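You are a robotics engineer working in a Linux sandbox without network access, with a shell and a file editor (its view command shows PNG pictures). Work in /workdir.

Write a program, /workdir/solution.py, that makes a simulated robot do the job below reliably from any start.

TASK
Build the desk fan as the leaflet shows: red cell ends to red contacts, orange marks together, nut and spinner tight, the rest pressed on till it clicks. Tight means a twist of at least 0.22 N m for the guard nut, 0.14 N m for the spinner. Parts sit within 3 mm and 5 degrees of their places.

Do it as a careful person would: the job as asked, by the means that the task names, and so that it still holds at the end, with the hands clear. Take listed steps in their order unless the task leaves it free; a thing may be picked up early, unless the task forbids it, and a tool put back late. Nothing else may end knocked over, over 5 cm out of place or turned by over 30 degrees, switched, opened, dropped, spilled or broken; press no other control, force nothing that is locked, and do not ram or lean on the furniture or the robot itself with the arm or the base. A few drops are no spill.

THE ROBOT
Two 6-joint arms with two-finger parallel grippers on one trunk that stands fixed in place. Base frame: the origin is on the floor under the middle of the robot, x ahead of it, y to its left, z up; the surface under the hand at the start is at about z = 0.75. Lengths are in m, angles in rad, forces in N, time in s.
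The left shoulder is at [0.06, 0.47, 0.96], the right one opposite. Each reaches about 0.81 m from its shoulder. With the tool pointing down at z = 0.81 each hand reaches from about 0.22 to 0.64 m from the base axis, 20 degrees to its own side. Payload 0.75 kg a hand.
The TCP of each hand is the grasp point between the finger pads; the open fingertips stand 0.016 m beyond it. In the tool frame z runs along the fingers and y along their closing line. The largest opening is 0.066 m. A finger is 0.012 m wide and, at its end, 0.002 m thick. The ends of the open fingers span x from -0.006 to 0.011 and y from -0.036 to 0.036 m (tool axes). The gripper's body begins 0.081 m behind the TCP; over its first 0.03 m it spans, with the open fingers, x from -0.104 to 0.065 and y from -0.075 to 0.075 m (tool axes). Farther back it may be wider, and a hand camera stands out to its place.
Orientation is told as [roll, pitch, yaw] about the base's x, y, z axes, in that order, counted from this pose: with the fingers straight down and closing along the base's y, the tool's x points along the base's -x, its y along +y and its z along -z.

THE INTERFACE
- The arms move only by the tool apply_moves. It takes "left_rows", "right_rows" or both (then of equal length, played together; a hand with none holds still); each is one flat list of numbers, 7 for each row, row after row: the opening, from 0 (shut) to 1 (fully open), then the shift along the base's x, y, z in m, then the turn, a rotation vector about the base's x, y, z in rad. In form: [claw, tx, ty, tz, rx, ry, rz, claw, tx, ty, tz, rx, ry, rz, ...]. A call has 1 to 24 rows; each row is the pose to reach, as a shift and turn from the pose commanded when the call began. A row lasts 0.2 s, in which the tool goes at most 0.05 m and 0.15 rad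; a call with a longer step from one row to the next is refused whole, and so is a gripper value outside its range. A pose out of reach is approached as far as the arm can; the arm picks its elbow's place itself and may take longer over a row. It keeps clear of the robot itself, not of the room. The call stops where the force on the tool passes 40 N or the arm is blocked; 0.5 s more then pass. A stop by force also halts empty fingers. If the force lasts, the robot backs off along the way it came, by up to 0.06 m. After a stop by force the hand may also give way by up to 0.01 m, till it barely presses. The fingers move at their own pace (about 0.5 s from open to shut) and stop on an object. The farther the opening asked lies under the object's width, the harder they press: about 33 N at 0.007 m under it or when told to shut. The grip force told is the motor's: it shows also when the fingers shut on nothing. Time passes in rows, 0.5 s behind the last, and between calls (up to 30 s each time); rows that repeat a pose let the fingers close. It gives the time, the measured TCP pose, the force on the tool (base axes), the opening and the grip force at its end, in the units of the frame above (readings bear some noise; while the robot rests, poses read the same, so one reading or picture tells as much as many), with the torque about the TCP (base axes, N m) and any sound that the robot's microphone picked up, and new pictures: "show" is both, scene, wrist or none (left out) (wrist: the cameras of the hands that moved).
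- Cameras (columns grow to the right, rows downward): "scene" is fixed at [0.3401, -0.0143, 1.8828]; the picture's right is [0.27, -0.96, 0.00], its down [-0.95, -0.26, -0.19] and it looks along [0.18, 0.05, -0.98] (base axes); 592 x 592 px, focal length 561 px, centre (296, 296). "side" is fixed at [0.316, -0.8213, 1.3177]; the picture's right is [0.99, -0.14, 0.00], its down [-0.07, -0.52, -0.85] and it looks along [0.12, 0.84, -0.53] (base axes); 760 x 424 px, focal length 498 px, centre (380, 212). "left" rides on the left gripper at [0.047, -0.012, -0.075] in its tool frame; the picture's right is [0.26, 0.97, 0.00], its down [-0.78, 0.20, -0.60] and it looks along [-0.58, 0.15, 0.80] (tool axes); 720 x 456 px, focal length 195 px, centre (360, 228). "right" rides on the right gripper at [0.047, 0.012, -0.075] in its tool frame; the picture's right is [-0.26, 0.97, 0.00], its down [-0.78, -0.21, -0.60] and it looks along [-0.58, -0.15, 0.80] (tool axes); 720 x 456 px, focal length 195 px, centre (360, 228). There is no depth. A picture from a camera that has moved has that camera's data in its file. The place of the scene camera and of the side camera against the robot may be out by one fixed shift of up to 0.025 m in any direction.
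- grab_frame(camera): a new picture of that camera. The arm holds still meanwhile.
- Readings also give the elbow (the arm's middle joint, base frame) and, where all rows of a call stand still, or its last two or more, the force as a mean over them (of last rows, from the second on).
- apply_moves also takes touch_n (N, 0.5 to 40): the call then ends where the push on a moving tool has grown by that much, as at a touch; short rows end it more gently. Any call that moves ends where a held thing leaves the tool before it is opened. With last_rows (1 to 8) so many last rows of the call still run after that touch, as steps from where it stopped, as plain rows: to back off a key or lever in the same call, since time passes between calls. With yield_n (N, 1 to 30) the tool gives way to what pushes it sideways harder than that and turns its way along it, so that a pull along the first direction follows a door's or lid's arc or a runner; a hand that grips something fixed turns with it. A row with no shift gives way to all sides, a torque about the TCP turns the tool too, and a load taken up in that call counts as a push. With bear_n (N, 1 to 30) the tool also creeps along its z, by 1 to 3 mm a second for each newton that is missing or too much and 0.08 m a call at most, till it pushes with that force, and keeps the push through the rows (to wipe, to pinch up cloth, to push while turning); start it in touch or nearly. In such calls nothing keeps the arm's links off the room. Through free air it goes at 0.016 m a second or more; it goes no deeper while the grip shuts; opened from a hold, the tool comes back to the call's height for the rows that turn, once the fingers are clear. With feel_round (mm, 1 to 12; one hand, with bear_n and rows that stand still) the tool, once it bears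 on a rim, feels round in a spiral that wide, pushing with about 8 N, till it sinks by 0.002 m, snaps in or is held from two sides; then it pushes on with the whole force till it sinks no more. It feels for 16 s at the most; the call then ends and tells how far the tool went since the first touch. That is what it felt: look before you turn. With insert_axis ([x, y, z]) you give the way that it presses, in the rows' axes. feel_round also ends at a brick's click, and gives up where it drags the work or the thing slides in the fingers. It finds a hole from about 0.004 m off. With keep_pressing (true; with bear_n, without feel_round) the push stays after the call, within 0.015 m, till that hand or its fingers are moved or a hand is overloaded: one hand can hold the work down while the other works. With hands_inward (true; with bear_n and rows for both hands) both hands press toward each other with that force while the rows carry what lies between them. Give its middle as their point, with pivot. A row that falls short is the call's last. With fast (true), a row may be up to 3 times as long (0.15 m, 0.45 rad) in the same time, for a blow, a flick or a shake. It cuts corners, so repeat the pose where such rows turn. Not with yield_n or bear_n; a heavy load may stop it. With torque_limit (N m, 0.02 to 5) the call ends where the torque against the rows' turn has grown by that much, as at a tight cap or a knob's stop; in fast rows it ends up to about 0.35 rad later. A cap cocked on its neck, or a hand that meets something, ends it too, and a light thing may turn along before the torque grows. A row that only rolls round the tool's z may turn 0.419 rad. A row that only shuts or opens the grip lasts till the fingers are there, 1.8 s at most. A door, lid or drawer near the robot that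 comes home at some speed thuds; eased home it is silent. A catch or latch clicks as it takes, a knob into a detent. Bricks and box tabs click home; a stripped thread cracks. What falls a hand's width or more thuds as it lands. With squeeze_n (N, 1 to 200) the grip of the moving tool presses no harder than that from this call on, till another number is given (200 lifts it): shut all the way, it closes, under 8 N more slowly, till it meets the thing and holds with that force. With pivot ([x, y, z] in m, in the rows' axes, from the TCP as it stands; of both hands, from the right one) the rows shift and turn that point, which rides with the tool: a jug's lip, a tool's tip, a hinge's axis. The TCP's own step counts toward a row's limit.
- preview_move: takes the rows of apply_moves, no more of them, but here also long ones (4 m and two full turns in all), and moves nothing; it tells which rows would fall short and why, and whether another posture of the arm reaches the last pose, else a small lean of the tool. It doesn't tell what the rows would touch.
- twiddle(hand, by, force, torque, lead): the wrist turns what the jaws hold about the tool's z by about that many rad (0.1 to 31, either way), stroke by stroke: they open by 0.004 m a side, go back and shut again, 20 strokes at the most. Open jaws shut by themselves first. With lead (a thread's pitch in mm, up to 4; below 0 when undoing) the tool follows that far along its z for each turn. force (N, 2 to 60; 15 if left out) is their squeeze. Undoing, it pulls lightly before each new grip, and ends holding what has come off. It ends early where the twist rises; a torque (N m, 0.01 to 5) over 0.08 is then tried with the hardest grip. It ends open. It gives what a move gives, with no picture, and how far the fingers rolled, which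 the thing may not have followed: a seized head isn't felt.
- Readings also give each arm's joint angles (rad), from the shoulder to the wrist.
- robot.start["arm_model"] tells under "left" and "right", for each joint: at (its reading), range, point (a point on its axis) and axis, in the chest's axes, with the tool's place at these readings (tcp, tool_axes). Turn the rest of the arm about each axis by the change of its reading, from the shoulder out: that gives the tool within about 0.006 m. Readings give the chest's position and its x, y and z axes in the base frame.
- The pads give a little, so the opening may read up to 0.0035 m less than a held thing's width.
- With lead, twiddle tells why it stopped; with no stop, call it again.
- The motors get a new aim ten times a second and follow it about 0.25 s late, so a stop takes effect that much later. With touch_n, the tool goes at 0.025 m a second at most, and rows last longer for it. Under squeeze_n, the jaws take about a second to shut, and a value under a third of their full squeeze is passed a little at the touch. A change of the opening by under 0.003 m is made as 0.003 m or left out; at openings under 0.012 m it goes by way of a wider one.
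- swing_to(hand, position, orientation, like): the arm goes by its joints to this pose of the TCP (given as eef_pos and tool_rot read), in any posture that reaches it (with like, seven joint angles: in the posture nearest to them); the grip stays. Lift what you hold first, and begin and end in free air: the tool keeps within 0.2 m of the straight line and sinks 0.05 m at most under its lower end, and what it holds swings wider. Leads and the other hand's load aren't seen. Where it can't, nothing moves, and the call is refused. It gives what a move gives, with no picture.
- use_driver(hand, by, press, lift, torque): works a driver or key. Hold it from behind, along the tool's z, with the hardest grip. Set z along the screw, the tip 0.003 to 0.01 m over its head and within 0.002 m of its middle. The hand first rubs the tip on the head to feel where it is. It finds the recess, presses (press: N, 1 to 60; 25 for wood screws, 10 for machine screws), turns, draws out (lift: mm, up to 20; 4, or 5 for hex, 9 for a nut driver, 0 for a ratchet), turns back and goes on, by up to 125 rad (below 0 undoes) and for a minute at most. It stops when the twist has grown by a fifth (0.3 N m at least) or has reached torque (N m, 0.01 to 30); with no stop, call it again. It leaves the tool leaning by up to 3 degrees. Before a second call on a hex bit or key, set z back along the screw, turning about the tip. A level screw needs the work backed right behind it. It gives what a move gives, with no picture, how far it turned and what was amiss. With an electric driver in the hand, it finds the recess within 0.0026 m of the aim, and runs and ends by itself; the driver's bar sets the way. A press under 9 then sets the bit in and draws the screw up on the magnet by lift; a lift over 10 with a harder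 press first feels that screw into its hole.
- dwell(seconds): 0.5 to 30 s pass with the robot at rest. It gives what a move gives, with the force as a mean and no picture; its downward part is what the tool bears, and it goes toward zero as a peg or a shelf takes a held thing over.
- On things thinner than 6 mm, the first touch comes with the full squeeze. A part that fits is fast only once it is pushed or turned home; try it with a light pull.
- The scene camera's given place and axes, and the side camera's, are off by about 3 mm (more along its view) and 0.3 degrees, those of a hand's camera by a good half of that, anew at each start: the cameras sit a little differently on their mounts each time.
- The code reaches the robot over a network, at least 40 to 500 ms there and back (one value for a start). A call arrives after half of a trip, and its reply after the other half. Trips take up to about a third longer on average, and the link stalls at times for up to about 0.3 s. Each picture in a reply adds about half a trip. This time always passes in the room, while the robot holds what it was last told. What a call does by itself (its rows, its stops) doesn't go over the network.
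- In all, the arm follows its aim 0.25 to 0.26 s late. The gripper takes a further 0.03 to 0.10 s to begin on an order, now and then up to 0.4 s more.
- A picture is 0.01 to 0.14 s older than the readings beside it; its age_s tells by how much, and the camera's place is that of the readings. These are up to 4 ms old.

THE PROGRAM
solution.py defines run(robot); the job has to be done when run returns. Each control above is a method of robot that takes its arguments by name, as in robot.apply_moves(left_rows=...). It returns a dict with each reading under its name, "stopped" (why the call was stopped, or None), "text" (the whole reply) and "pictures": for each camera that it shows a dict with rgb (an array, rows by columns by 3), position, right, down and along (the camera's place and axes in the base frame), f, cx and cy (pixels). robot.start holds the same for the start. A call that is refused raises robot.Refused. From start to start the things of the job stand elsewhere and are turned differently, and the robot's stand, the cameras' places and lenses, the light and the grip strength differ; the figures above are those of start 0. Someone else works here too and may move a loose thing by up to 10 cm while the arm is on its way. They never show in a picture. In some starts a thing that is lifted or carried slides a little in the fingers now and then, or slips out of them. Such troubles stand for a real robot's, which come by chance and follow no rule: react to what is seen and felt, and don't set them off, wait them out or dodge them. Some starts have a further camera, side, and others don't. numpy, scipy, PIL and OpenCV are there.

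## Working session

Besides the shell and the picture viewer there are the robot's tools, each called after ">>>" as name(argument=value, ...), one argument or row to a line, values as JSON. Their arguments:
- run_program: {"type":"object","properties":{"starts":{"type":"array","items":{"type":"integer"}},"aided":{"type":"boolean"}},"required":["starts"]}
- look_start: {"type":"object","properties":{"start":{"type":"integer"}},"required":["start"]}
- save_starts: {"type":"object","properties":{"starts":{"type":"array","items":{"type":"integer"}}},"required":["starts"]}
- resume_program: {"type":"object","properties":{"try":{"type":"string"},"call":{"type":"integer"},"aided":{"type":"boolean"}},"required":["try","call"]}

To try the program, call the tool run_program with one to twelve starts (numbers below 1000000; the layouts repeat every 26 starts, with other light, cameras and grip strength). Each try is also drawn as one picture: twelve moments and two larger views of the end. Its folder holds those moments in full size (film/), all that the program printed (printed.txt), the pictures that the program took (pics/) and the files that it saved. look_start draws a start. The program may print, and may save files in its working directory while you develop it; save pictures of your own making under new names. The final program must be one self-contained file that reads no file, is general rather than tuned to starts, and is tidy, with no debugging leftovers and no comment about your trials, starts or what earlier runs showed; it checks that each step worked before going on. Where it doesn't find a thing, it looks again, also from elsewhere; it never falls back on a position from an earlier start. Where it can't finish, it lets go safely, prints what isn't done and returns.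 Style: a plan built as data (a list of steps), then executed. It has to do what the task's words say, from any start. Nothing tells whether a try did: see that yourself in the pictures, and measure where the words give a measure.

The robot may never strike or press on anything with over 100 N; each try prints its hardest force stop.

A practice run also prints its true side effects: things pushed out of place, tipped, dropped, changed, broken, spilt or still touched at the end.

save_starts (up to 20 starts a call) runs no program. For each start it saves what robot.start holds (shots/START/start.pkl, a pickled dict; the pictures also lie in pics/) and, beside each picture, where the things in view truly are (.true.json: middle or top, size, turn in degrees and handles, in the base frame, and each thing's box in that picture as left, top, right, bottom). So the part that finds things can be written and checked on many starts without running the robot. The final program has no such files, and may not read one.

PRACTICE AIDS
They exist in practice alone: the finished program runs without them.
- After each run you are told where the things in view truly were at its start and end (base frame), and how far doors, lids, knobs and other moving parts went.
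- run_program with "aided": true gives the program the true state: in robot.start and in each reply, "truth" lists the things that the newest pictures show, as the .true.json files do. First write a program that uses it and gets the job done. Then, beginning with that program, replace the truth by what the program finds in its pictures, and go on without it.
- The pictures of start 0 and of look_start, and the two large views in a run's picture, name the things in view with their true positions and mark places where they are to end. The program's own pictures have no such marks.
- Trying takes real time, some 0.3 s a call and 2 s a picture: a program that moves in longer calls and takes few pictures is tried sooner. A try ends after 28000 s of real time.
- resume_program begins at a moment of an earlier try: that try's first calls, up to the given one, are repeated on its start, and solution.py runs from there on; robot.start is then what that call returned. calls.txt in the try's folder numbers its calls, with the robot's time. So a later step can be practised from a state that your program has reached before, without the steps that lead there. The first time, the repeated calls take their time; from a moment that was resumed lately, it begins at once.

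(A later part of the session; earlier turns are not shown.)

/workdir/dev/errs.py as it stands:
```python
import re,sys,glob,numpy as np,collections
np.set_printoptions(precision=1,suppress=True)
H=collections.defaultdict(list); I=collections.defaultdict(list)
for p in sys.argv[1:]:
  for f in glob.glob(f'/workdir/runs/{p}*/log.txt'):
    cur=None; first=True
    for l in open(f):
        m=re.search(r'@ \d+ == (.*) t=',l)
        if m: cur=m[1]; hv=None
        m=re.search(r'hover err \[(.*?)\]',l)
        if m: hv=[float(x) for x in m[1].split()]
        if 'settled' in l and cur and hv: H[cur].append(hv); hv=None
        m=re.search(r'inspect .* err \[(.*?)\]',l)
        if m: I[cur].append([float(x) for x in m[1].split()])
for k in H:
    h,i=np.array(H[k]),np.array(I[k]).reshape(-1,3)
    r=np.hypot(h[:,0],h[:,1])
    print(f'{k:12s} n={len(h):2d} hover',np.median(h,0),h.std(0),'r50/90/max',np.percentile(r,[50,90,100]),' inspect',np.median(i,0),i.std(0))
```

>>> run_program(
  starts=[110,112,113,114,116,118,119,121,124,126,128,129],
  aided=true,
)

```text
start 110: the program ran to its end; ended at 1145 s after 635 calls; force stops 1, the hardest at 40 N; side effects: none; picture: runs/041_start110/film.png
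truly, at the start (base frame, m): desk fan base middle [0.514, 0.001, 0.763], turned -90.0 degrees; deep guard middle [0.596, 0.182, 0.772], turned -92.0 degrees; propeller middle [0.569, -0.376, 0.761], turned 41.0 degrees; battery cell middle [0.532, 0.308, 0.759], turned -151.0 degrees; battery cell middle [0.287, 0.096, 0.759], turned -7.0 degrees; base lid middle [0.604, 0.452, 0.763], turned -58.0 degrees; speed wheel middle [0.359, 0.179, 0.759], turned 170.0 degrees; column middle [0.339, -0.261, 0.793], turned -77.0 degrees; motor pod middle [0.459, -0.21, 0.8], turned -89.0 degrees; guard nut middle [0.335, -0.061, 0.758], turned 120.0 degrees; spinner middle [0.396, -0.237, 0.758], turned 161.0 degrees; domed guard middle [0.593, -0.165, 0.771], turned -90.0 degrees; hub cap middle [0.338, 0.316, 0.759], turned 82.0 degrees; cell rest middle [0.463, 0.245, 0.754], turned -90.0 degrees; cell rest middle [0.463, 0.14, 0.754], turned -90.0 degrees
truly, at the end (base frame, m): desk fan base middle [0.305, -0.036, 0.763], turned 143.0 degrees; deep guard middle [0.304, -0.037, 0.895], turned -173.0 degrees; propeller middle [0.303, -0.036, 0.907], turned 62.0 degrees; battery cell middle [0.282, -0.068, 0.764], turned 143.0 degrees; battery cell middle [0.327, -0.007, 0.764], turned 143.0 degrees; base lid middle [0.305, -0.036, 0.783], turned 143.0 degrees; speed wheel middle [0.268, -0.01, 0.79], turned 83.0 degrees; column middle [0.304, -0.037, 0.798], turned -104.0 degrees; motor pod middle [0.304, -0.037, 0.88], turned -116.0 degrees; guard nut middle [0.304, -0.037, 0.884], turned 47.0 degrees; spinner middle [0.304, -0.037, 0.928], turned 163.0 degrees; domed guard middle [0.304, -0.037, 0.933], turned -53.0 degrees; hub cap middle [0.304, -0.037,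 0.956], turned 8.0 degrees
The fan is built.
calls 635 sim 1145.1 wall 1528 cpu 43

start 112: the program ran to its end; ended at 906 s after 628 calls; force stops 1, the hardest at 40 N; side effects: none; picture: runs/041_start112/film.png
truly, at the start (base frame, m): desk fan base middle [0.336, -0.195, 0.763], turned 89.0 degrees; deep guard middle [0.557, 0.118, 0.772], turned -92.0 degrees; propeller middle [0.575, -0.431, 0.761], turned -83.0 degrees; battery cell middle [0.325, 0.211, 0.759], turned -44.0 degrees; battery cell middle [0.445, -0.05, 0.759], turned 69.0 degrees; base lid middle [0.659, 0.304, 0.763], turned 11.0 degrees; speed wheel middle [0.406, 0.385, 0.759], turned -45.0 degrees; column middle [0.607, -0.007, 0.793], turned 146.0 degrees; motor pod middle [0.516, -0.084, 0.8], turned 74.0 degrees; guard nut middle [0.439, -0.352, 0.758], turned -52.0 degrees; spinner middle [0.337, -0.456, 0.758], turned -143.0 degrees; domed guard middle [0.523, -0.221, 0.771], turned -93.0 degrees; hub cap middle [0.295, -0.034, 0.759], turned -97.0 degrees; cell rest middle [0.413, 0.09, 0.754], turned -90.0 degrees; cell rest middle [0.413, 0.195, 0.754], turned -90.0 degrees
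truly, at the end (base frame, m): desk fan base middle [0.303, -0.023, 0.763], turned -44.0 degrees; deep guard middle [0.304, -0.022, 0.895], turned -102.0 degrees; propeller middle [0.305, -0.02, 0.907], turned -36.0 degrees; battery cell middle [0.33, 0.005, 0.764], turned -45.0 degrees; battery cell middle [0.277, -0.049, 0.764], turned -44.0 degrees; base lid middle [0.303, -0.023, 0.783], turned -44.0 degrees; speed wheel middle [0.337, -0.054, 0.79], turned -109.0 degrees; column middle [0.304, -0.022, 0.798], turned 23.0 degrees; motor pod middle [0.304, -0.022, 0.88], turned 71.0 degrees; guard nut middle [0.304, -0.022, 0.884], turned -63.0 degrees; spinner middle [0.304, -0.022, 0.928], turned -81.0 degrees; domed guard middle [0.304, -0.022, 0.933], turned -57.0 degrees; hub cap middle [0.304, -0.022, 0.956], turned -91.0 degrees; cell rest middle [0.413, 0.195, 0.754], turned -90.0 degrees
The fan is built.
calls 628 sim 906.2 wall 1286 cpu 43

start 113: the program ran to its end; ended at 1001 s after 639 calls; force stops 0; side effects: none; picture: runs/041_start113/film.png
truly, at the start (base frame, m): desk fan base middle [0.514, 0.0, 0.763], turned -90.0 degrees; deep guard middle [0.648, 0.176, 0.772], turned -88.0 degrees; propeller middle [0.572, -0.428, 0.761], turned 117.0 degrees; battery cell middle [0.321, 0.018, 0.759], turned 111.0 degrees; battery cell middle [0.366, 0.257, 0.759], turned -1.0 degrees; base lid middle [0.589, 0.387, 0.763], turned 7.0 degrees; speed wheel middle [0.52, 0.116, 0.759], turned 155.0 degrees; column middle [0.304, 0.172, 0.793], turned 81.0 degrees; motor pod middle [0.288, -0.112, 0.8], turned -124.0 degrees; guard nut middle [0.418, -0.311, 0.758], turned -28.0 degrees; spinner middle [0.488, -0.131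, 0.758], turned 1.0 degrees; domed guard middle [0.604, -0.167, 0.771], turned -94.0 degrees; hub cap middle [0.56, 0.532, 0.759], turned 149.0 degrees; cell rest middle [0.463, 0.14, 0.754], turned -90.0 degrees; cell rest middle [0.463, 0.245, 0.754], turned -90.0 degrees
truly, at the end (base frame, m): desk fan base middle [0.304, -0.02, 0.763], turned -172.0 degrees; deep guard middle [0.304, -0.022, 0.895], turned -95.0 degrees; propeller middle [0.303, -0.024, 0.907], turned 164.0 degrees; battery cell middle [0.299, 0.016, 0.764], turned -172.0 degrees; battery cell middle [0.31, -0.059, 0.764], turned -172.0 degrees; base lid middle [0.304, -0.02, 0.783], turned -172.0 degrees; speed wheel middle [0.259, -0.028, 0.79], turned 117.0 degrees; column middle [0.305, -0.021, 0.798], turned 49.0 degrees; motor pod middle [0.305, -0.021, 0.88], turned -153.0 degrees; guard nut middle [0.305, -0.021, 0.884], turned -46.0 degrees; spinner middle [0.305, -0.021, 0.928], turned 8.0 degrees; domed guard middle [0.304, -0.022, 0.933], turned -66.0 degrees; hub cap middle [0.304, -0.022, 0.956], turned 76.0 degrees
The fan is built.
calls 639 sim 1001.2 wall 1438 cpu 42

start 114: the program ran to its end; ended at 899 s after 616 calls; force stops 1, the hardest at 40 N; side effects: none; picture: runs/041_start114/film.png
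truly, at the start (base frame, m): desk fan base middle [0.559, -0.019, 0.763], turned -86.0 degrees; deep guard middle [0.587, 0.192, 0.772], turned 13.0 degrees; propeller middle [0.599, -0.442, 0.761], turned 174.0 degrees; battery cell middle [0.357, 0.136, 0.759], turned -38.0 degrees; battery cell middle [0.419, -0.108, 0.759], turned -77.0 degrees; base lid middle [0.709, 0.399, 0.763], turned 99.0 degrees; speed wheel middle [0.33, 0.228, 0.759], turned -125.0 degrees; column middle [0.484, -0.268, 0.793], turned 156.0 degrees; motor pod middle [0.379, -0.308, 0.8], turned 58.0 degrees; guard nut middle [0.469, -0.412, 0.758], turned 32.0 degrees; spinner middle [0.4, -0.197, 0.758], turned 46.0 degrees; domed guard middle [0.617, -0.23, 0.771], turned 178.0 degrees; hub cap middle [0.529, 0.372, 0.759], turned -88.0 degrees; cell rest middle [0.463, 0.14, 0.754], turned -90.0 degrees; cell rest middle [0.463, 0.245, 0.754], turned -90.0 degrees
truly, at the end (base frame, m): desk fan base middle [0.304, -0.018, 0.763], turned 1.0 degrees; deep guard middle [0.304, -0.016, 0.895], turned -29.0 degrees; propeller middle [0.305, -0.018, 0.907], turned -134.0 degrees; battery cell middle [0.304, -0.055, 0.764], turned 1.0 degrees; battery cell middle [0.303, 0.021, 0.764], turned 1.0 degrees; base lid middle [0.304, -0.018, 0.783], turned 2.0 degrees; speed wheel middle [0.35, -0.015, 0.79], turned -163.0 degrees; column middle [0.304, -0.017, 0.798], turned 168.0 degrees; motor pod middle [0.304, -0.017, 0.88], turned 61.0 degrees; guard nut middle [0.304, -0.017, 0.884], turned 28.0 degrees; spinner middle [0.304, -0.017, 0.928], turned 56.0 degrees; domed guard middle [0.304, -0.016, 0.933], turned -141.0 degrees; hub cap middle [0.304, -0.016, 0.956], turned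 -138.0 degrees
base: the base is not where it was
The fan is built.
calls 616 sim 899.1 wall 1314 cpu 42

start 116: the program ran to its end; ended at 978 s after 682 calls; force stops 2, the hardest at 50 N; side effects: none; picture: runs/041_start116/film.png
truly, at the start (base frame, m): desk fan base middle [0.509, 0.013, 0.763], turned -89.0 degrees; deep guard middle [0.644, 0.206, 0.772], turned 76.0 degrees; propeller middle [0.679, -0.41, 0.761], turned 104.0 degrees; battery cell middle [0.397, -0.191, 0.759], turned -111.0 degrees; battery cell middle [0.432, 0.301, 0.762], turned -40.0 degrees; base lid middle [0.715, 0.403, 0.763], turned -90.0 degrees; speed wheel middle [0.374, 0.442, 0.759], turned 13.0 degrees; column middle [0.334, -0.036, 0.793], turned -26.0 degrees; motor pod middle [0.383, 0.118, 0.8], turned 81.0 degrees; guard nut middle [0.464, -0.19, 0.758], turned -106.0 degrees; spinner middle [0.471, -0.347, 0.758], turned -40.0 degrees; domed guard middle [0.611, -0.165, 0.771], turned -101.0 degrees; hub cap middle [0.309, 0.293, 0.759], turned -130.0 degrees; cell rest middle [0.445, 0.259, 0.754], turned -112.0 degrees; cell rest middle [0.463, 0.14, 0.754], turned -90.0 degrees
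truly, at the end (base frame, m): desk fan base middle [0.308, -0.013, 0.763], turned 174.0 degrees; deep guard middle [0.308, -0.013, 0.895], turned 83.0 degrees; propeller middle [0.306, -0.015, 0.907], turned 130.0 degrees; battery cell middle [0.304, -0.052, 0.764], turned 174.0 degrees; battery cell middle [0.312, 0.024, 0.764], turned 174.0 degrees; base lid middle [0.308, -0.013, 0.783], turned 174.0 degrees; speed wheel middle [0.262, -0.009, 0.79], turned -115.0 degrees; column middle [0.308, -0.014, 0.798], turned -62.0 degrees; motor pod middle [0.308, -0.014, 0.88], turned 15.0 degrees; guard nut middle [0.308, -0.014, 0.884], turned -160.0 degrees; spinner middle [0.308, -0.014, 0.928], turned -23.0 degrees; domed guard middle [0.308, -0.013, 0.933], turned -73.0 degrees; hub cap middle [0.308, -0.013, 0.956], turned -95.0 degrees
The fan is built.
calls 682 sim 977.5 wall 1410 cpu 46

start 118: the program ran to its end; ended at 525 s after 343 calls; force stops 0; side effects: none; picture: runs/041_start118/film.png
truly, at the start (base frame, m): desk fan base middle [0.443, -0.045, 0.763], turned 180.0 degrees; deep guard middle [0.548, 0.12, 0.772], turned -88.0 degrees; propeller middle [0.526, -0.462, 0.761], turned -82.0 degrees; battery cell middle [0.317, 0.112, 0.759], turned -9.0 degrees; battery cell middle [0.425, 0.296, 0.759], turned 62.0 degrees; base lid middle [0.627, 0.338, 0.763], turned -6.0 degrees; speed wheel middle [0.392, 0.371, 0.759], turned -155.0 degrees; column middle [0.596, 0.004, 0.793], turned 101.0 degrees; motor pod middle [0.289, -0.071, 0.8], turned -27.0 degrees; guard nut middle [0.571, -0.101, 0.758], turned 57.0 degrees; spinner middle [0.374, -0.179, 0.758], turned -54.0 degrees; domed guard middle [0.546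, -0.24, 0.771], turned -92.0 degrees; hub cap middle [0.488, 0.434, 0.759], turned -157.0 degrees; cell rest middle [0.413, 0.09, 0.754], turned -90.0 degrees; cell rest middle [0.413, 0.195, 0.754], turned -90.0 degrees
truly, at the end (base frame, m): desk fan base middle [0.299, -0.03, 0.763], turned -80.0 degrees; deep guard middle [0.548, 0.12, 0.772], turned -88.0 degrees; propeller middle [0.526, -0.462, 0.761], turned -82.0 degrees; battery cell middle [0.337, -0.023, 0.764], turned -81.0 degrees; battery cell middle [0.262, -0.036, 0.764], turned -81.0 degrees; base lid middle [0.299, -0.03, 0.783], turned -81.0 degrees; speed wheel middle [0.307, -0.075, 0.79], turned 165.0 degrees; column middle [0.3, -0.03, 0.798], turned 0.0 degrees; motor pod middle [0.207, -0.183, 0.777], turned -26.0 degrees; guard nut middle [0.571, -0.101, 0.758], turned 57.0 degrees; spinner middle [0.374, -0.179, 0.758], turned -54.0 degrees; domed guard middle [0.546, -0.24, 0.771], turned -92.0 degrees; hub cap middle [0.488, 0.434, 0.759], turned -157.0 degrees; cell rest middle [0.413, 0.195, 0.754], turned -90.0 degrees
first cell: the first cell slipped out of the left hand
motor pod: the motor pod slipped out of the right hand
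motor pod: it found no way there; nothing moved
motor pod: it found no way there; nothing moved
motor pod: it found no way there; nothing moved
motor pod: it found no way there; nothing moved
motor pod: it found no way there; nothing moved
motor pod: it found no way there; nothing moved
Not done: motor pod, deep guard, guard nut, propeller, spinner, domed guard, hub cap
calls 337 sim 525.4 wall 665 cpu 55

start 119: the program ran to its end; ended at 596 s after 276 calls; force stops 0; side effects: none; picture: runs/041_start119/film.png
truly, at the start (base frame, m): desk fan base middle [0.564, -0.05, 0.763], turned -88.0 degrees; deep guard middle [0.634, 0.119, 0.772], turned -93.0 degrees; propeller middle [0.698, -0.42, 0.761], turned 137.0 degrees; battery cell middle [0.315, 0.272, 0.759], turned -34.0 degrees; battery cell middle [0.57, 0.45, 0.759], turned 179.0 degrees; base lid middle [0.626, 0.293, 0.763], turned -84.0 degrees; speed wheel middle [0.436, 0.066, 0.759], turned 159.0 degrees; column middle [0.387, -0.452, 0.793], turned -35.0 degrees; motor pod middle [0.436, -0.034, 0.8], turned 26.0 degrees; guard nut middle [0.401, -0.164, 0.758], turned -84.0 degrees; spinner middle [0.405, -0.248, 0.758], turned -119.0 degrees; domed guard middle [0.624, -0.23, 0.771], turned -83.0 degrees; hub cap middle [0.409, 0.294, 0.759], turned -25.0 degrees; cell rest middle [0.513, 0.195, 0.754], turned -90.0 degrees; cell rest middle [0.513, 0.09, 0.754], turned -90.0 degrees
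truly, at the end (base frame, m): desk fan base middle [0.278, -0.25, 0.763], turned -141.0 degrees; deep guard middle [0.634, 0.119, 0.772], turned -93.0 degrees; propeller middle [0.698, -0.42, 0.761], turned 137.0 degrees; battery cell middle [0.303, -0.28, 0.764], turned -141.0 degrees; battery cell middle [0.255, -0.221, 0.764], turned -141.0 degrees; base lid middle [0.626, 0.293, 0.763], turned -84.0 degrees; speed wheel middle [0.436, 0.066, 0.759], turned 159.0 degrees; column middle [0.387, -0.452, 0.793], turned -35.0 degrees; motor pod middle [0.473, -0.329, 0.8], turned 6.0 degrees; guard nut middle [0.401, -0.164, 0.758], turned -84.0 degrees; spinner middle [0.405, -0.248, 0.758], turned -119.0 degrees; domed guard middle [0.624, -0.23, 0.771], turned -83.0 degrees; hub cap middle [0.409, 0.294, 0.759], turned -25.0 degrees
second cell: the second cell has turned in the fingers
second cell: the second cell lies askew
second cell: the fan is not where it was
second cell: the second cell is not to be seen
second cell: the second cell is not to be seen
second cell: the second cell is not to be seen
second cell: the second cell is not to be seen
Not done: second cell, lid, speed wheel, column, motor pod, deep guard, guard nut, propeller, spinner, domed guard, hub cap
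calls 276 sim 595.4 wall 682 cpu 26

start 121: the program ran to its end; ended at 1042 s after 619 calls; force stops 0; side effects: none; picture: runs/041_start121/film.png
truly, at the start (base frame, m): desk fan base middle [0.527, 0.052, 0.763], turned -92.0 degrees; deep guard middle [0.6, 0.217, 0.772], turned -89.0 degrees; propeller middle [0.745, -0.349, 0.761], turned -139.0 degrees; battery cell middle [0.321, 0.246, 0.759], turned 179.0 degrees; battery cell middle [0.405, 0.154, 0.759], turned 87.0 degrees; base lid middle [0.587, 0.427, 0.763], turned 65.0 degrees; speed wheel middle [0.377, -0.033, 0.759], turned -78.0 degrees; column middle [0.451, -0.142, 0.793], turned -83.0 degrees; motor pod middle [0.391, -0.231, 0.8], turned -52.0 degrees; guard nut middle [0.423, -0.409, 0.758], turned 41.0 degrees; spinner middle [0.591, -0.397, 0.758], turned 42.0 degrees; domed guard middle [0.589, -0.142, 0.771], turned -101.0 degrees; hub cap middle [0.332, 0.416, 0.759], turned 11.0 degrees; cell rest middle [0.463, 0.295, 0.754], turned -90.0 degrees; cell rest middle [0.463, 0.19, 0.754], turned -90.0 degrees
truly, at the end (base frame, m): desk fan base middle [0.305, -0.021, 0.763], turned 152.0 degrees; deep guard middle [0.304, -0.022, 0.895], turned -115.0 degrees; propeller middle [0.307, -0.023, 0.907], turned -99.0 degrees; battery cell middle [0.286, -0.056, 0.764], turned 152.0 degrees; battery cell middle [0.323, 0.011, 0.764], turned 151.0 degrees; base lid middle [0.305, -0.021, 0.783], turned 152.0 degrees; speed wheel middle [0.264, 0.0, 0.79], turned -54.0 degrees; column middle [0.305, -0.022, 0.798], turned -73.0 degrees; motor pod middle [0.305, -0.022, 0.88], turned -41.0 degrees; guard nut middle [0.305, -0.022, 0.884], turned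 55.0 degrees; spinner middle [0.305, -0.022, 0.928], turned 160.0 degrees; domed guard middle [0.304, -0.022, 0.933], turned -66.0 degrees; hub cap middle [0.304, -0.022, 0.956], turned -5.0 degrees
speed wheel: the speed wheel is not where it was
The fan is built.
calls 619 sim 1042.0 wall 1414 cpu 42

start 124: the program ran to its end; ended at 878 s after 603 calls; force stops 1, the hardest at 55 N; side effects: none; picture: runs/041_start124/film.png
truly, at the start (base frame, m): desk fan base middle [0.506, -0.053, 0.763], turned -90.0 degrees; deep guard middle [0.627, 0.132, 0.772], turned -99.0 degrees; propeller middle [0.612, -0.506, 0.761], turned -50.0 degrees; battery cell middle [0.318, -0.159, 0.759], turned 138.0 degrees; battery cell middle [0.311, 0.285, 0.759], turned 138.0 degrees; base lid middle [0.543, 0.35, 0.763], turned -12.0 degrees; speed wheel middle [0.325, 0.183, 0.759], turned -160.0 degrees; column middle [0.445, -0.29, 0.793], turned -130.0 degrees; motor pod middle [0.685, -0.338, 0.8], turned -101.0 degrees; guard nut middle [0.296, -0.366, 0.758], turned -145.0 degrees; spinner middle [0.429, -0.396, 0.758], turned -125.0 degrees; domed guard middle [0.598, -0.215, 0.771], turned -90.0 degrees; hub cap middle [0.415, 0.274, 0.759], turned 156.0 degrees; cell rest middle [0.463, 0.195, 0.754], turned -90.0 degrees; cell rest middle [0.463, 0.09, 0.754], turned -90.0 degrees
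truly, at the end (base frame, m): desk fan base middle [0.3, -0.014, 0.763], turned -19.0 degrees; deep guard middle [0.301, -0.013, 0.895], turned -167.0 degrees; propeller middle [0.302, -0.011, 0.907], turned -23.0 degrees; battery cell middle [0.288, -0.049, 0.764], turned -19.0 degrees; battery cell middle [0.313, 0.023, 0.764], turned -19.0 degrees; base lid middle [0.3, -0.014, 0.783], turned -18.0 degrees; speed wheel middle [0.344, -0.027, 0.79], turned 142.0 degrees; column middle [0.301, -0.013, 0.798], turned -136.0 degrees; motor pod middle [0.301, -0.013, 0.88], turned -99.0 degrees; guard nut middle [0.301, -0.013, 0.884], turned -161.0 degrees; spinner middle [0.301, -0.013, 0.928], turned -94.0 degrees; domed guard middle [0.301, -0.013, 0.933], turned -51.0 degrees; hub cap middle [0.301, -0.013, 0.956], turned 125.0 degrees
The fan is built.
calls 603 sim 877.9 wall 1295 cpu 42

start 126: the program ran to its end; ended at 1040 s after 655 calls; force stops 1, the hardest at 40 N; side effects: none; picture: runs/041_start126/film.png
truly, at the start (base frame, m): desk fan base middle [0.58, -0.045, 0.763], turned -92.0 degrees; deep guard middle [0.664, 0.192, 0.772], turned 85.0 degrees; propeller middle [0.741, -0.376, 0.761], turned 2.0 degrees; battery cell middle [0.415, 0.018, 0.759], turned -140.0 degrees; battery cell middle [0.294, 0.173, 0.759], turned -162.0 degrees; base lid middle [0.666, 0.396, 0.763], turned -88.0 degrees; speed wheel middle [0.406, 0.107, 0.759], turned 83.0 degrees; column middle [0.735, -0.12, 0.793], turned 50.0 degrees; motor pod middle [0.425, -0.196, 0.8], turned -151.0 degrees; guard nut middle [0.544, -0.427, 0.758], turned -46.0 degrees; spinner middle [0.428, -0.478, 0.758], turned -63.0 degrees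; domed guard middle [0.556, -0.23, 0.771], turned 180.0 degrees; hub cap middle [0.493, 0.436, 0.759], turned 135.0 degrees; cell rest middle [0.513, 0.09, 0.754], turned -90.0 degrees; cell rest middle [0.513, 0.195, 0.754], turned -90.0 degrees
truly, at the end (base frame, m): desk fan base middle [0.332, -0.016, 0.763], turned 172.0 degrees; deep guard middle [0.331, -0.017, 0.895], turned 107.0 degrees; propeller middle [0.33, -0.015, 0.907], turned 55.0 degrees; battery cell middle [0.336, 0.021, 0.764], turned 172.0 degrees; battery cell middle [0.326, -0.055, 0.764], turned 172.0 degrees; base lid middle [0.332, -0.016, 0.783], turned 173.0 degrees; speed wheel middle [0.286, -0.011, 0.79], turned 86.0 degrees; column middle [0.331, -0.017, 0.798], turned 141.0 degrees; motor pod middle [0.331, -0.017, 0.88], turned -149.0 degrees; guard nut middle [0.331, -0.017, 0.884], turned -23.0 degrees; spinner middle [0.331, -0.017, 0.928], turned -8.0 degrees; domed guard middle [0.331, -0.017, 0.933], turned -156.0 degrees; hub cap middle [0.331, -0.017, 0.956], turned 79.0 degrees
The fan is built.
calls 655 sim 1040.2 wall 1455 cpu 42

start 128: the program ran to its end; ended at 942 s after 634 calls; force stops 0; side effects: none; picture: runs/041_start128/film.png
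truly, at the start (base frame, m): desk fan base middle [0.464, -0.05, 0.763], turned -90.0 degrees; deep guard middle [0.545, 0.115, 0.772], turned -90.0 degrees; propeller middle [0.636, -0.406, 0.761], turned 97.0 degrees; battery cell middle [0.289, 0.067, 0.759], turned -170.0 degrees; battery cell middle [0.328, -0.128, 0.759], turned -40.0 degrees; base lid middle [0.554, 0.359, 0.763], turned 19.0 degrees; speed wheel middle [0.292, 0.344, 0.759], turned 29.0 degrees; column middle [0.424, -0.418, 0.793], turned -81.0 degrees; motor pod middle [0.378, -0.238, 0.8], turned 15.0 degrees; guard nut middle [0.479, -0.331, 0.758], turned 93.0 degrees; spinner middle [0.471, -0.515, 0.758], turned 168.0 degrees; domed guard middle [0.597, -0.225, 0.771], turned -85.0 degrees; hub cap middle [0.478, 0.227, 0.759], turned 143.0 degrees; cell rest middle [0.413, 0.195, 0.754], turned -90.0 degrees; cell rest middle [0.413, 0.09, 0.754], turned -90.0 degrees
truly, at the end (base frame, m): desk fan base middle [0.305, -0.047, 0.763], turned -39.0 degrees; deep guard middle [0.306, -0.047, 0.895], turned -77.0 degrees; propeller middle [0.303, -0.048, 0.907], turned 131.0 degrees; battery cell middle [0.329, -0.017, 0.764], turned -38.0 degrees; battery cell middle [0.282, -0.076, 0.764], turned -39.0 degrees; base lid middle [0.305, -0.047, 0.783], turned -39.0 degrees; speed wheel middle [0.341, -0.075, 0.79], turned -25.0 degrees; column middle [0.305, -0.047, 0.798], turned -70.0 degrees; motor pod middle [0.305, -0.047, 0.88], turned -4.0 degrees; guard nut middle [0.305, -0.047, 0.884], turned 86.0 degrees; spinner middle [0.305, -0.047, 0.928], turned -166.0 degrees; domed guard middle [0.306, -0.047, 0.933], turned -40.0 degrees; hub cap middle [0.306, -0.047,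 0.956], turned 107.0 degrees; cell rest middle [0.413, 0.195, 0.754], turned -90.0 degrees
The fan is built.
calls 634 sim 942.0 wall 1408 cpu 42

start 129: the program ran to its end; ended at 1076 s after 642 calls; force stops 0; side effects: none; picture: runs/041_start129/film.png
truly, at the start (base frame, m): desk fan base middle [0.517, 0.049, 0.763], turned -89.0 degrees; deep guard middle [0.578, 0.211, 0.772], turned -90.0 degrees; propeller middle [0.67, -0.353, 0.761], turned -30.0 degrees; battery cell middle [0.318, 0.218, 0.759], turned -15.0 degrees; battery cell middle [0.431, 0.427, 0.759], turned -32.0 degrees; base lid middle [0.593, 0.387, 0.763], turned -80.0 degrees; speed wheel middle [0.505, 0.529, 0.759], turned 129.0 degrees; column middle [0.363, 0.038, 0.793], turned 80.0 degrees; motor pod middle [0.352, 0.147, 0.8], turned 107.0 degrees; guard nut middle [0.38, -0.165, 0.758], turned -151.0 degrees; spinner middle [0.42, -0.31, 0.758], turned 174.0 degrees; domed guard middle [0.627, -0.151, 0.771], turned -100.0 degrees; hub cap middle [0.397, 0.337, 0.759], turned -53.0 degrees; cell rest middle [0.463, 0.295, 0.754], turned -90.0 degrees; cell rest middle [0.463, 0.19, 0.754], turned -90.0 degrees
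truly, at the end (base frame, m): desk fan base middle [0.301, -0.037, 0.763], turned -70.0 degrees; deep guard middle [0.303, -0.036, 0.895], turned -150.0 degrees; propeller middle [0.302, -0.034, 0.907], turned 12.0 degrees; battery cell middle [0.267, -0.05, 0.764], turned -70.0 degrees; battery cell middle [0.338, -0.024, 0.764], turned -71.0 degrees; base lid middle [0.301, -0.037, 0.783], turned -70.0 degrees; speed wheel middle [0.318, -0.08, 0.79], turned 27.0 degrees; column middle [0.302, -0.037, 0.798], turned 40.0 degrees; motor pod middle [0.302, -0.037, 0.88], turned 57.0 degrees; guard nut middle [0.302, -0.037, 0.884], turned -173.0 degrees; spinner middle [0.302, -0.037, 0.928], turned -146.0 degrees; domed guard middle [0.303, -0.036, 0.933], turned -66.0 degrees; hub cap middle [0.303, -0.036, 0.956], turned -89.0 degrees
The fan is built.
calls 642 sim 1076.3 wall 1564 cpu 43
```

```bash
cd /workdir; dev/S 041_start118 | cut -c1-1500 | sed -n '3,4p;9,12p'; dev/S 041_start119 | tail -1 | cut -c1-2200; grep -h "40 N\|passed\|blocked" runs/041_*/log.txt | cut -c1-230; python dev/errs.py 041
```

```text
29 == base t=77|31 take pod r 0.7 45/0/0/9 > 33/0/0/1|54 take base r 2.5 50/0/0/64 > 52/0/0/-26
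77 == first cell t=132|78 take cell1 l 3.3 41/0/1/-88 > 56/0/0/12|92 TROUBLE the first cell slipped out of the left hand|98 adopt cell1 0.89 [444.2 123.9 759.] tilt 90 [1.2 -9.1 0.] [(170, -2)]|98 overview missing ['cell1'] -> []|101 adopt cell1 0.94 [445.7 123.8 759.] tilt 90 [2.7 -9.2 0.] [(170, -2)]|101 take cell1 l 3.2 52/6/-5/-40 > 56/8/2/12|113 hover err [0.6 0. -0.6] [(172, -80)]|119 laid [0.2 0. 0.4]|126 inspect cell1 [1.6 1.1 0.3] err [-0.6 1.5 1.1] ['snap']
252 == motor pod t=362|253 take pod r 0.0 33/0/0/1 > 50/0/0/1|266 refit pod 0.37 177 [-0.7 -1.4 -22.4 3.1 -0.6 -0.] vs truth [1.5 -9.2 7.7]|267 TROUBLE the motor pod slipped out of the right hand|272 overview missing ['pod'] -> ['pod']|273 adopt pod 0.61 [232.3 -147.5 777.] tilt 90 [25.3 35.5 38.] [(90, -26)]|273 overview missing ['pod'] -> []|275 adopt pod 0.65 [231.2 -146.5 777.] tilt 90 [24.2 36.5 38.] [(90, -26)]|275 take pod r 7.0 34/19/-29/8 > 49/0/-72/90|280 REFUSED swing_to it found no way there; nothing moved|285 take pod r 7.6 34/20/-29/8 > 49/0/-72/90|290 REFUSED swing_to it found no way there; nothing moved|295 take pod r 7.6 34/20/-29/8 > 49/0/-72/90|301 REFUSED swing_to it found no way there; nothing moved|306 take pod r 7.4 34/20/-29/8 > 49/0/-72/90|312 REFUSED swing_to it found no way there; nothing moved|317 take pod r 7.4 34/20/-29/8 > 49/0/-72/90|323 REFUSED swing_to it found no way there; nothing moved|328 take pod r 7.4 34/20/-29/8 > 49/-1/-72/90|333 REFUSED swing_to it found no way there; nothing moved|
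124 == second cell t=247|125 take cell2 l 5.1 30/9/-1/-3 > 58/2/8/77|138 hover err [0.3 -0.2 -0.5] [(2, -141)]|144 laid [1.4 0.6 1.3]|148 refit cell2 0.67 97 [-4.8 -4.3 6. 6.2 -7.2 2.1] vs truth [-14.8 -0.2 0.3]|148 TROUBLE the second cell has turned in the fingers|157 tamp|160 TROUBLE the second cell lies askew|166 take cell2 r 5.0 50/4/2/18 > 50/0/0/18|179 refit base 0.21 455 [0.3 -0.3 0. 0. -0. 0.3] vs truth [-11.4 10.9 6.2]|179 TROUBLE the fan is not where it was|189 refit base 0.76 331 [-29.3 -233.7 -0. 0. 0. -1.6] vs truth [-10.7 4.2 0.2]|189 overview missing ['cell2'] -> ['cell2']|190 overview missing ['cell2'] -> ['cell2']|208 TROUBLE the second cell is not to be seen|211 overview missing ['cell2'] -> ['cell2']|212 overview missing ['cell2'] -> ['cell2']|230 TROUBLE the second cell is not to be seen|233 overview missing ['cell2'] -> ['cell2']|234 overview missing ['cell2'] -> ['cell2']|252 TROUBLE the second cell is not to be seen|255 overview missing ['cell2'] -> ['cell2']|256 overview missing ['cell2'] -> ['cell2']|274 TROUBLE the second cell is not to be seen|
599 t=1079.5  r=(6,[33.0,-0.4,-0.8,-4.4,-0.4,0.2,0.0]) -> p=[300.8, -24.6, 972.0] F=[3.3, 5.9, 4.3] Mz=0.0 w=32.9 g=0.0 {'stopped': 'stopped in row 6 (right hand): the force on the tool passed its limit at 40 N c=m'} [4.1s]
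580 t=845.9  r=(6,[0.0,-0.4,-0.8,-4.8,-0.4,0.2,-0.0]) -> p=[301.8, -18.5, 960.8] F=[-7.5, -11.9, -5.2] Mz=-0.02 w=42.8 g=33.2 {'stopped': 'stopped in row 6 (right hand): the force on the tool passed its limit at 40 N c=m'} [4.5s]
119 t=209.9  r=(6,[0.0,-2.3,-4.6,-9.9,-1.0,0.5,-0.0]) -> p=[290.7, 19.7, 773.5] F=[5.1, 10.0, 1.3] Mz=0.04 w=16.8 g=33.2 {'stopped': 'stopped in row 5 (right hand): the force on the tool passed its limit at 40 N c=m'} [3.1s]
593 t=861.8  r=(11,[41.4,-0.9,1.7,-132.9,-1.0,0.7,0.2]) -> p=[307.8, 0.3, 926.1] F=[-4.0, -7.4, -0.9] Mz=0.03 w=41.8 g=0.5 {'stopped': 'stopped in row 7 (right hand): the force on the tool passed its limit at 50 N c=m'} [3.7s]
661 t=951.6  l=(6,[0.0,-1.4,2.9,-10.4,1.4,0.7,0.0]) -> p=[306.6, -21.3, 968.8] F=[2.1, -5.8, 3.4] Mz=0.06 w=32.2 g=33.1 {'stopped': 'stopped in row 5 (left hand): the force on the tool passed its limit at 40 N c=m'} [5.6s]
541 t=793.6  r=(11,[41.4,0.3,2.9,-132.5,-1.1,0.2,-1.3]) -> p=[300.5, -6.8, 929.3] F=[-7.2, -14.9, -1.9] Mz=-0.08 w=41.6 g=0.1 {'stopped': 'stopped in row 7 (right hand): the force on the tool passed its limit at 55 N c=m'} [3.3s]
155 t=271.6  l=(6,[0.0,-2.4,5.0,-11.1,1.2,0.6,0.0]) -> p=[341.6, -45.5, 770.8] F=[8.7, -18.9, 3.0] Mz=0.06 w=16.8 g=33.0 {'stopped': 'stopped in row 6 (left hand): the force on the tool passed its limit at 40 N c=m'} [3.6s]
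first cell   n=12 hover [ 0.4 -0.1 -0.6] [0.6 0.5 0.4] r50/90/max [0.8 1.2 1.5]  inspect [-0.2  0.1 -0.1] [0.5 0.6 0.9]
second cell  n=12 hover [ 0.4  0.  -0.8] [0.5 0.4 0.4] r50/90/max [0.7 1.  1. ]  inspect [-0.2  0.1  0.4] [0.6 0.7 1.1]
lid          n=11 hover [0.2 0.2 0.4] [0.5 0.4 0.5] r50/90/max [0.7 0.9 1.1]  inspect [0.  0.1 0. ] [0.4 0.7 0.2]
speed wheel  n=11 hover [ 0.6 -0.1  0. ] [0.5 0.4 0.5] r50/90/max [0.7 0.9 1.6]  inspect [ 0.1  0.3 -0.7] [0.5 0.3 0.4]
column       n=11 hover [0.  0.2 0.2] [0.5 0.6 0.5] r50/90/max [0.6 1.1 1.4]  inspect [ 0.2  0.  -0.5] [0.5 0.7 0.7]
motor pod    n=10 hover [ 0.7  0.6 -0.2] [0.5 0.4 0.4] r50/90/max [0.9 1.4 1.6]  inspect [ 0.6  0.5 -1.4] [0.2 0.4 0.5]
deep guard   n=10 hover [0.2 0.1 0.4] [0.4 0.3 0.4] r50/90/max [0.4 0.7 1. ]  inspect [0.2 0.1 0.3] [0.5 0.4 0.3]
guard nut    n=10 hover [-0.1  0.1  0.5] [0.6 0.6 1. ] r50/90/max [0.7 1.2 1.5]  inspect [ 0.1 -0.4  0.9] [0.5 0.3 0.7]
propeller    n=10 hover [ 0.5 -0.5 -0.2] [1.9 1.5 0.4] r50/90/max [2.4 3.3 3.8]  inspect [ 0.1 -0.1 -0.5] [1.6 1.9 0.3]
spinner      n=10 hover [ 0.7  0.3 -1.5] [0.5 0.6 0.4] r50/90/max [1.  1.6 2.1]  inspect [ 0.1 -0.1 -0.6] [0.4 0.4 0.9]
domed guard  n=10 hover [-0.2 -0.5  0.6] [0.9 0.5 0.8] r50/90/max [1.1 1.4 1.7]  inspect [-0.1 -0.2 -0.8] [0.5 0.4 0.2]
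hub cap      n=10 hover [0.6 0.3 0.9] [0.6 0.6 0.4] r50/90/max [0.9 1.5 1.7]  inspect [0.2 0.1 0.5] [0.1 0.3 0.4]
```

```bash
cd /workdir && dev/R 041_start124 533 546 | cut -c1-220; echo; dev/R 041_start119 141 180 | cut -c1-200
```

```text
 # tool moved [-1. 0.1 0.2 0.1 0.1 -0.1]
 # refit base 0.75 592 [-0. 0.2 -0. 0.1 0. -0. ] vs truth [-1.6 7.7 1.6]
 # look 533 deep:89 prop:75 spinner:35 dome:73 cap:54
534 swing_to -> p=[303.1,-15.9,959.4] F=[13.2,23.1,-4.2] Mz=0.01 w=26.5 g=32.6 
535 swing_to -> p=[299.5,-13.9,952.6] F=[2.1,4.7,-0.8] Mz=0.0 w=26.5 g=32.3 
536 swing_to -> p=[297.7,-13,948.2] F=[-4.6,-8.3,-4.6] Mz=0.02 w=26.5 g=32.8 
 # settled [0.2 -1.3 -2.1 -0.4 0.2 -0.3]
537 swing_to -> p=[297.4,-11.6,944.7] F=[3,4.2,5.3] Mz=-0.04 w=26.5 g=32.9 
538 swing_to -> p=[297.5,-11.4,944.6] F=[4.9,8.8,7.5] Mz=-0.03 w=26.5 g=32.8 
539 r=(3,[0,2.1,0,11.8,0.6,-0.6,-0.4]) -> p=[297,-12.1,944.7] F=[-0.1,0.1,-7] Mz=-0.04 w=26.5 g=33.0 
540 r=(1,[41.4,0,0,0,0,0,0]) -> p=[297.3,-11.6,944.9] F=[5.6,9.7,-1.1] Mz=-0.01 w=41.6 g=0.0 
541 r=(11,[41.4,0.3,2.9,-132.5,-1.1,0.2,-1.3]) -> p=[300.5,-6.8,929.3] F=[-7.2,-14.9,-1.9] Mz=-0.08 w=41.6 g=0.1 {'stopped': 'stopped in row 7 (right hand): the force on the tool passed its limit at 5
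542 r=(1,[66,0,0,0,0,0,0]) -> p=[301,-6.7,929.7] F=[-2.6,-3.6,0.5] Mz=0.04 w=65.9 g=0.0 
 # tool moved [-0.9 -0.4 0.1 0.1 0.1 -0. ]
 @ 543 refit base 0.66 747 [-0.3 -0.4 0.1 0. -0. -11.6] vs truth [-1.3 8. 0.1]
 @ 543 take dome r 1.0 60/8/1/6 > 52/8/0/4
 # look 543 deep:85 prop:68 spinner:35 dome:77 cap:66
544 r=(24,[66,297.9,-209.2,-63.9,3.2,-4.7,-41]) -> p=[598.1,-212.9,870.8] F=[4,0.5,4.6] Mz=0.02 w=65.9 g=0.1 
545 r=(4,[66,0.3,-0,-19.5,-0,-0,-0.2]) -> p=[597.8,-213.3,847.9] F=[6.4,2.5,3.2] Mz=-0.02 w=65.9 g=0.0 
 # tool moved [-0.7 0.3 0.2 0. 0. -0. ]
 # refit dome 0.73 347 [0.3 0.1 -0. 0. 0. 0. ] vs truth [-1.9 8.2 -0.1]
 # look 546 dome:73

141 swing_to -> p=[333.6,-52.4,792.2] F=[0.2,-1.1,3.6] Mz=-0.02 w=16.7 g=33.1 
 # settled [-0.2 0.7 -0.5 -0.2 0. 0.2]
142 swing_to -> p=[333.2,-53.6,779] F=[0,-1.3,10.5] Mz=0.0 w=16.7 g=33.1 
143 swing_to -> p=[333.5,-53.6,778.3] F=[-1.4,2.1,15.2] Mz=0.05 w=16.7 g=32.6 
 # tool moved [0.7 -0.1 -4.6 -0.1 0.1 -0.1]
 # refit cell2 0.61 103 [1. 0.8 0.5 -0.6 0.7 -0.3] vs truth [-10.6 4.3 0.8]
 @ 144 laid [1.4 0.6 1.3]
 # look 144 base:74 cell1:58 cell2:61 pod:66 nut:66
145 l=(6,[0,-6,9.4,-18.9,2.2,1.5,0.1]) -> p=[333.5,-53.4,772.7] F=[0.8,-1.8,21.2] Mz=0.04 w=16.7 g=33.1 
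146 l=(6,[0,-3.3,6.1,-14.1,1.5,0.8,-0]) -> p=[333.4,-52.9,770.2] F=[2.8,-4.6,26.5] Mz=-0.02 w=17.0 g=33.3 
147 l=(6,[0,-2.9,5.4,-13.2,1.2,0.7,-0]) -> p=[333.2,-52.6,767.2] F=[-0.2,1.2,32.8] Mz=0.09 w=16.7 g=33.4 
 # tool moved [0.6 -0.1 -0.2 -0. 0.1 -0.1]
 @ 148 refit cell2 0.67 97 [-4.8 -4.3 6. 6.2 -7.2 2.1] vs truth [-14.8 -0.2 0.3]
 @ 148 TROUBLE the second cell has turned in the fingers
 # look 148 base:75 cell1:58 cell2:67 pod:61 nut:55
149 l=(3,[0,13.6,-24.7,56.3,-6.6,-2.9,-0]) -> p=[332.9,-52.4,767.5] F=[5.6,-11.3,-3.4] Mz=0.02 w=16.7 g=33.2 
150 l=(1,[24,0,0,0,0,0,0]) -> p=[332.6,-51.5,767.5] F=[11.3,-21.8,-1.3] Mz=-0.01 w=23.8 g=0.1 
151 l=(4,[24,-1.1,-0.9,58.7,-1.2,-0.7,0.5]) -> p=[331.7,-51.2,814] F=[0.5,-1.7,-6.9] Mz=0.04 w=23.8 g=0.1 
152 l=(1,[66,0,0,0,0,0,0]) -> p=[332.9,-51,815.9] F=[0.3,0.4,-6.7] Mz=0.03 w=66.0 g=0.0 
153 l=(24,[66,-4.7,3.8,117.4,1.3,1,1.9]) -> p=[331.8,-54.1,945.5] F=[5,-9.4,1.4] Mz=0.01 w=66.0 g=0.2 
154 l=(24,[66,-33.7,20.6,77.5,-0.9,-0.6,4.9]) -> p=[299.6,-35.6,1014.7] F=[14.2,-28.3,7.3] Mz=-0.06 w=66.0 g=0.0 
155 l=(24,[66,-123.4,98.2,-8.9,1.5,0.8,19.2]) -> p=[173.7,61.9,1016.1] F=[3.8,-14.9,3.7] Mz=0.03 w=66.0 g=0.1 
156 l=(12,[66,-91.4,153.1,-6.2,0.4,-0.6,25.4]) -> p=[83.7,215.3,1020.7] F=[0.8,-9.8,2.2] Mz=-0.01 w=66.0 g=0.1 
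 @ 157 tamp
 # look 157 base:80 cell1:36 cell2:45 lid:91 wheel:82 column:55 pod:65 deep:90 nut:82 prop:93 spinner:81 dome:93 cap:94
158 r=(24,[66,248.3,185.6,-178.8,-0,-0.8,-45.2]) -> p=[331.4,-49.7,842.7] F=[1.7,1.2,4.4] Mz=-0.02 w=66.0 g=0.0 
159 r=(5,[66,-0.2,0.2,-29.4,0,0.1,0.2]) -> p=[331.5,-49.2,810.9] F=[1.4,1.1,3.9] Mz=-0.03 w=66.0 g=0.0 
 # tool moved [-0.6 -0.5 -0.2 -0.1 0.1 0.1]
 # refit cell2 0.76 113 [0.5 0.4 0.1 -1.8 2.1 -0.5] vs truth [-13.9 2.2 2. ]
 @ 160 TROUBLE the second cell lies askew
 # look 160 base:82 cell1:61 cell2:76 lid:70 wheel:86 deep:60 nut:62 spinner:53 dome:73
161 r=(3,[66,0.8,2.4,7.3,0.6,-0.4,-0]) -> p=[330.8,-49.6,810] F=[2.6,4.4,-1.1] Mz=0.06 w=66.0 g=0.0 
162 r=(1,[66,0,0,0,0,0,0]) -> p=[330.8,-49.6,810.1] F=[2.3,4.2,-1.2] Mz=0.0 w=66.0 g=0.0 
163 r=(5,[66,0.2,1.4,59.3,0.9,-0.5,-0.2]) -> p=[332,-49.4,859.8] F=[1.6,1.3,-7.3] Mz=0.05 w=66.0 g=0.0 
164 r=(24,[66,-249.1,-189.7,141.8,-1.8,1,45.3]) -> p=[85.1,-231.1,1020] F=[1,9.5,0.8] Mz=0.0 w=66.0 g=0.0 
165 r=(2,[66,0,0,0,0,0,0]) -> p=[84.8,-232.2,1019.2] F=[0.9,7.9,1.7] Mz=0.06 w=66.0 g=0.0 
 @ 166 take cell2 r 5.0 50/4/2/18 > 50/0/0/18
 # look 166 base:81 cell1:38 cell2:39 lid:91 wheel:82 column:56 pod:65 deep:90 nut:82 prop:93 spinner:81 dome:93 cap:94
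167 r=(24,[66,249.8,188.4,-189.4,4.5,-2.4,-46.2]) -> p=[333.8,-47.3,831.8] F=[0.4,0.5,4.5] Mz=-0.05 w=66.0 g=0.1 
168 r=(3,[66,-0.1,0.1,-9.4,0,0,0.1]) -> p=[333.8,-47.5,821.3] F=[1.2,1.4,4.5] Mz=-0.05 w=66.0 g=0.0 
 # tool moved [-0.7 -0.2 -0.2 -0. -0. 0.1]
 # refit cell2 0.79 101 [2.4 2. -0.6 2.7 -3.1 0.1] vs truth [-11.5 4.2 1.4]
 # look 169 base:83 cell1:68 cell2:79 lid:75 wheel:87 deep:65 nut:65 prop:46 spinner:54 dome:76
170 r=(1,[24,0,0,0,0,0,0]) -> p=[333.3,-48.2,819] F=[1.9,3.4,3.1] Mz=-0.03 w=23.5 g=0.0 
171 swing_to -> p=[330.8,-35,811.8] F=[8.8,13,-5.4] Mz=-0.04 w=23.5 g=0.0 
172 swing_to -> p=[333.5,-39.4,803.5] F=[1.1,1.5,4.1] Mz=-0.07 w=23.5 g=0.1 
173 swing_to -> p=[332.8,-43.6,794.4] F=[0.7,2,4.9] Mz=-0.05 w=23.5 g=0.1 
 # settled [-0.2 -0.3 -0.4 0.1 -0.1 0.2]
174 swing_to -> p=[332.7,-43.6,776.1] F=[1.6,0.5,4.1] Mz=-0.07 w=23.5 g=0.1 
175 r=(1,[0,0,0,0,0,0,0]) squeeze_n=200 -> p=[332.8,-44.3,775.2] F=[-3.2,-5.7,5.3] Mz=-0.06 w=16.7 g=33.0 
176 r=(3,[0,2.9,5.7,47.7,1.6,-1.1,0]) -> p=[331.3,-46.5,803.2] F=[2.3,5.1,-10.1] Mz=0.1 w=16.7 g=33.1 
 # tool moved [-0.4 -0.3 -0. -0.1 0. 0. ]
 # refit cell2 0.56 94 [0.3 0.1 -1.5 -2.1 2.4 -0.3] vs truth [-11.9 3.3 -0.2]
 # look 177 base:19 cell1:31 cell2:56 lid:43 deep:67 nut:66 dome:68
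178 r=(5,[0,-0.3,-4.2,-1.9,-4.5,4.8,-0.8]) -> p=[333.2,-47.4,815.3] F=[-6.9,-11.8,-1.2] Mz=0.07 w=16.7 g=33.1 
 # tool moved [-0.4 -0.5 -0.3 -0. 0. 0. ]
 # refit cell2 0.56 95 [0. -0.1 -0.4 -0.5 0.6 0. ] vs truth [-11.6 3.4 -0.5]
 @ 179 refit base 0.21 455 [0.3 -0.3 0. 0. -0. 0.3] vs truth [-11.4 10.9 6.2]
 @ 179 TROUBLE the fan is not where it was
 # look 179 base:16 cell1:40 cell2:56 lid:48 deep:68 nut:66 spinner:47 dome:67
180 r=(16,[0,-33.7,-234.7,-43.9,0.1,0.9,0.8]) -> p=[303.7,-279.3,779.2] F=[0.9,-0.8,5.4] Mz=-0.08 w=16.7 g=33.1 
```

```bash
cd /workdir && grep -h "grab_frame" runs/04*/log.txt runs/039*/log.txt| grep -c heard; grep -E "^14[2-8] " runs/041_start119/log.txt | cut -c1-250; grep -h heard runs/04*/log.txt | sed "s/.*'heard': //; s/} \[.*//" | sed 's/[0-9.]\+/N/g' | sort | uniq -c | sort -rn | head -20; dev/M 041_start119 138 144 148 160 169 177
```

```text
0
142 t=277.5 swing_to  -> p=[333.2, -53.6, 779.0] F=[0.0, -1.3, 10.5] Mz=0.0 w=16.7 g=33.1  [1.7s]
143 t=278.9 swing_to  -> p=[333.5, -53.6, 778.3] F=[-1.4, 2.1, 15.2] Mz=0.05 w=16.7 g=32.6  [2.2s]
144 t=278.9 grab_frame camera=left ->  [2.0s]
145 t=282.0  l=(6,[0.0,-6.0,9.4,-18.9,2.2,1.5,0.1]) -> p=[333.5, -53.4, 772.7] F=[0.8, -1.8, 21.2] Mz=0.04 w=16.7 g=33.1  [4.0s]
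146 t=284.1  l=(6,[0.0,-3.3,6.1,-14.1,1.5,0.8,-0.0]) -> p=[333.4, -52.9, 770.2] F=[2.8, -4.6, 26.5] Mz=-0.02 w=17.0 g=33.3  [3.2s]
147 t=286.3  l=(6,[0.0,-2.9,5.4,-13.2,1.2,0.7,-0.0]) -> p=[333.2, -52.6, 767.2] F=[-0.2, 1.2, 32.8] Mz=0.09 w=16.7 g=33.4  [3.6s]
148 t=286.3 grab_frame camera=left ->  [2.0s]
    147 'snap'
      1 'pop'
```

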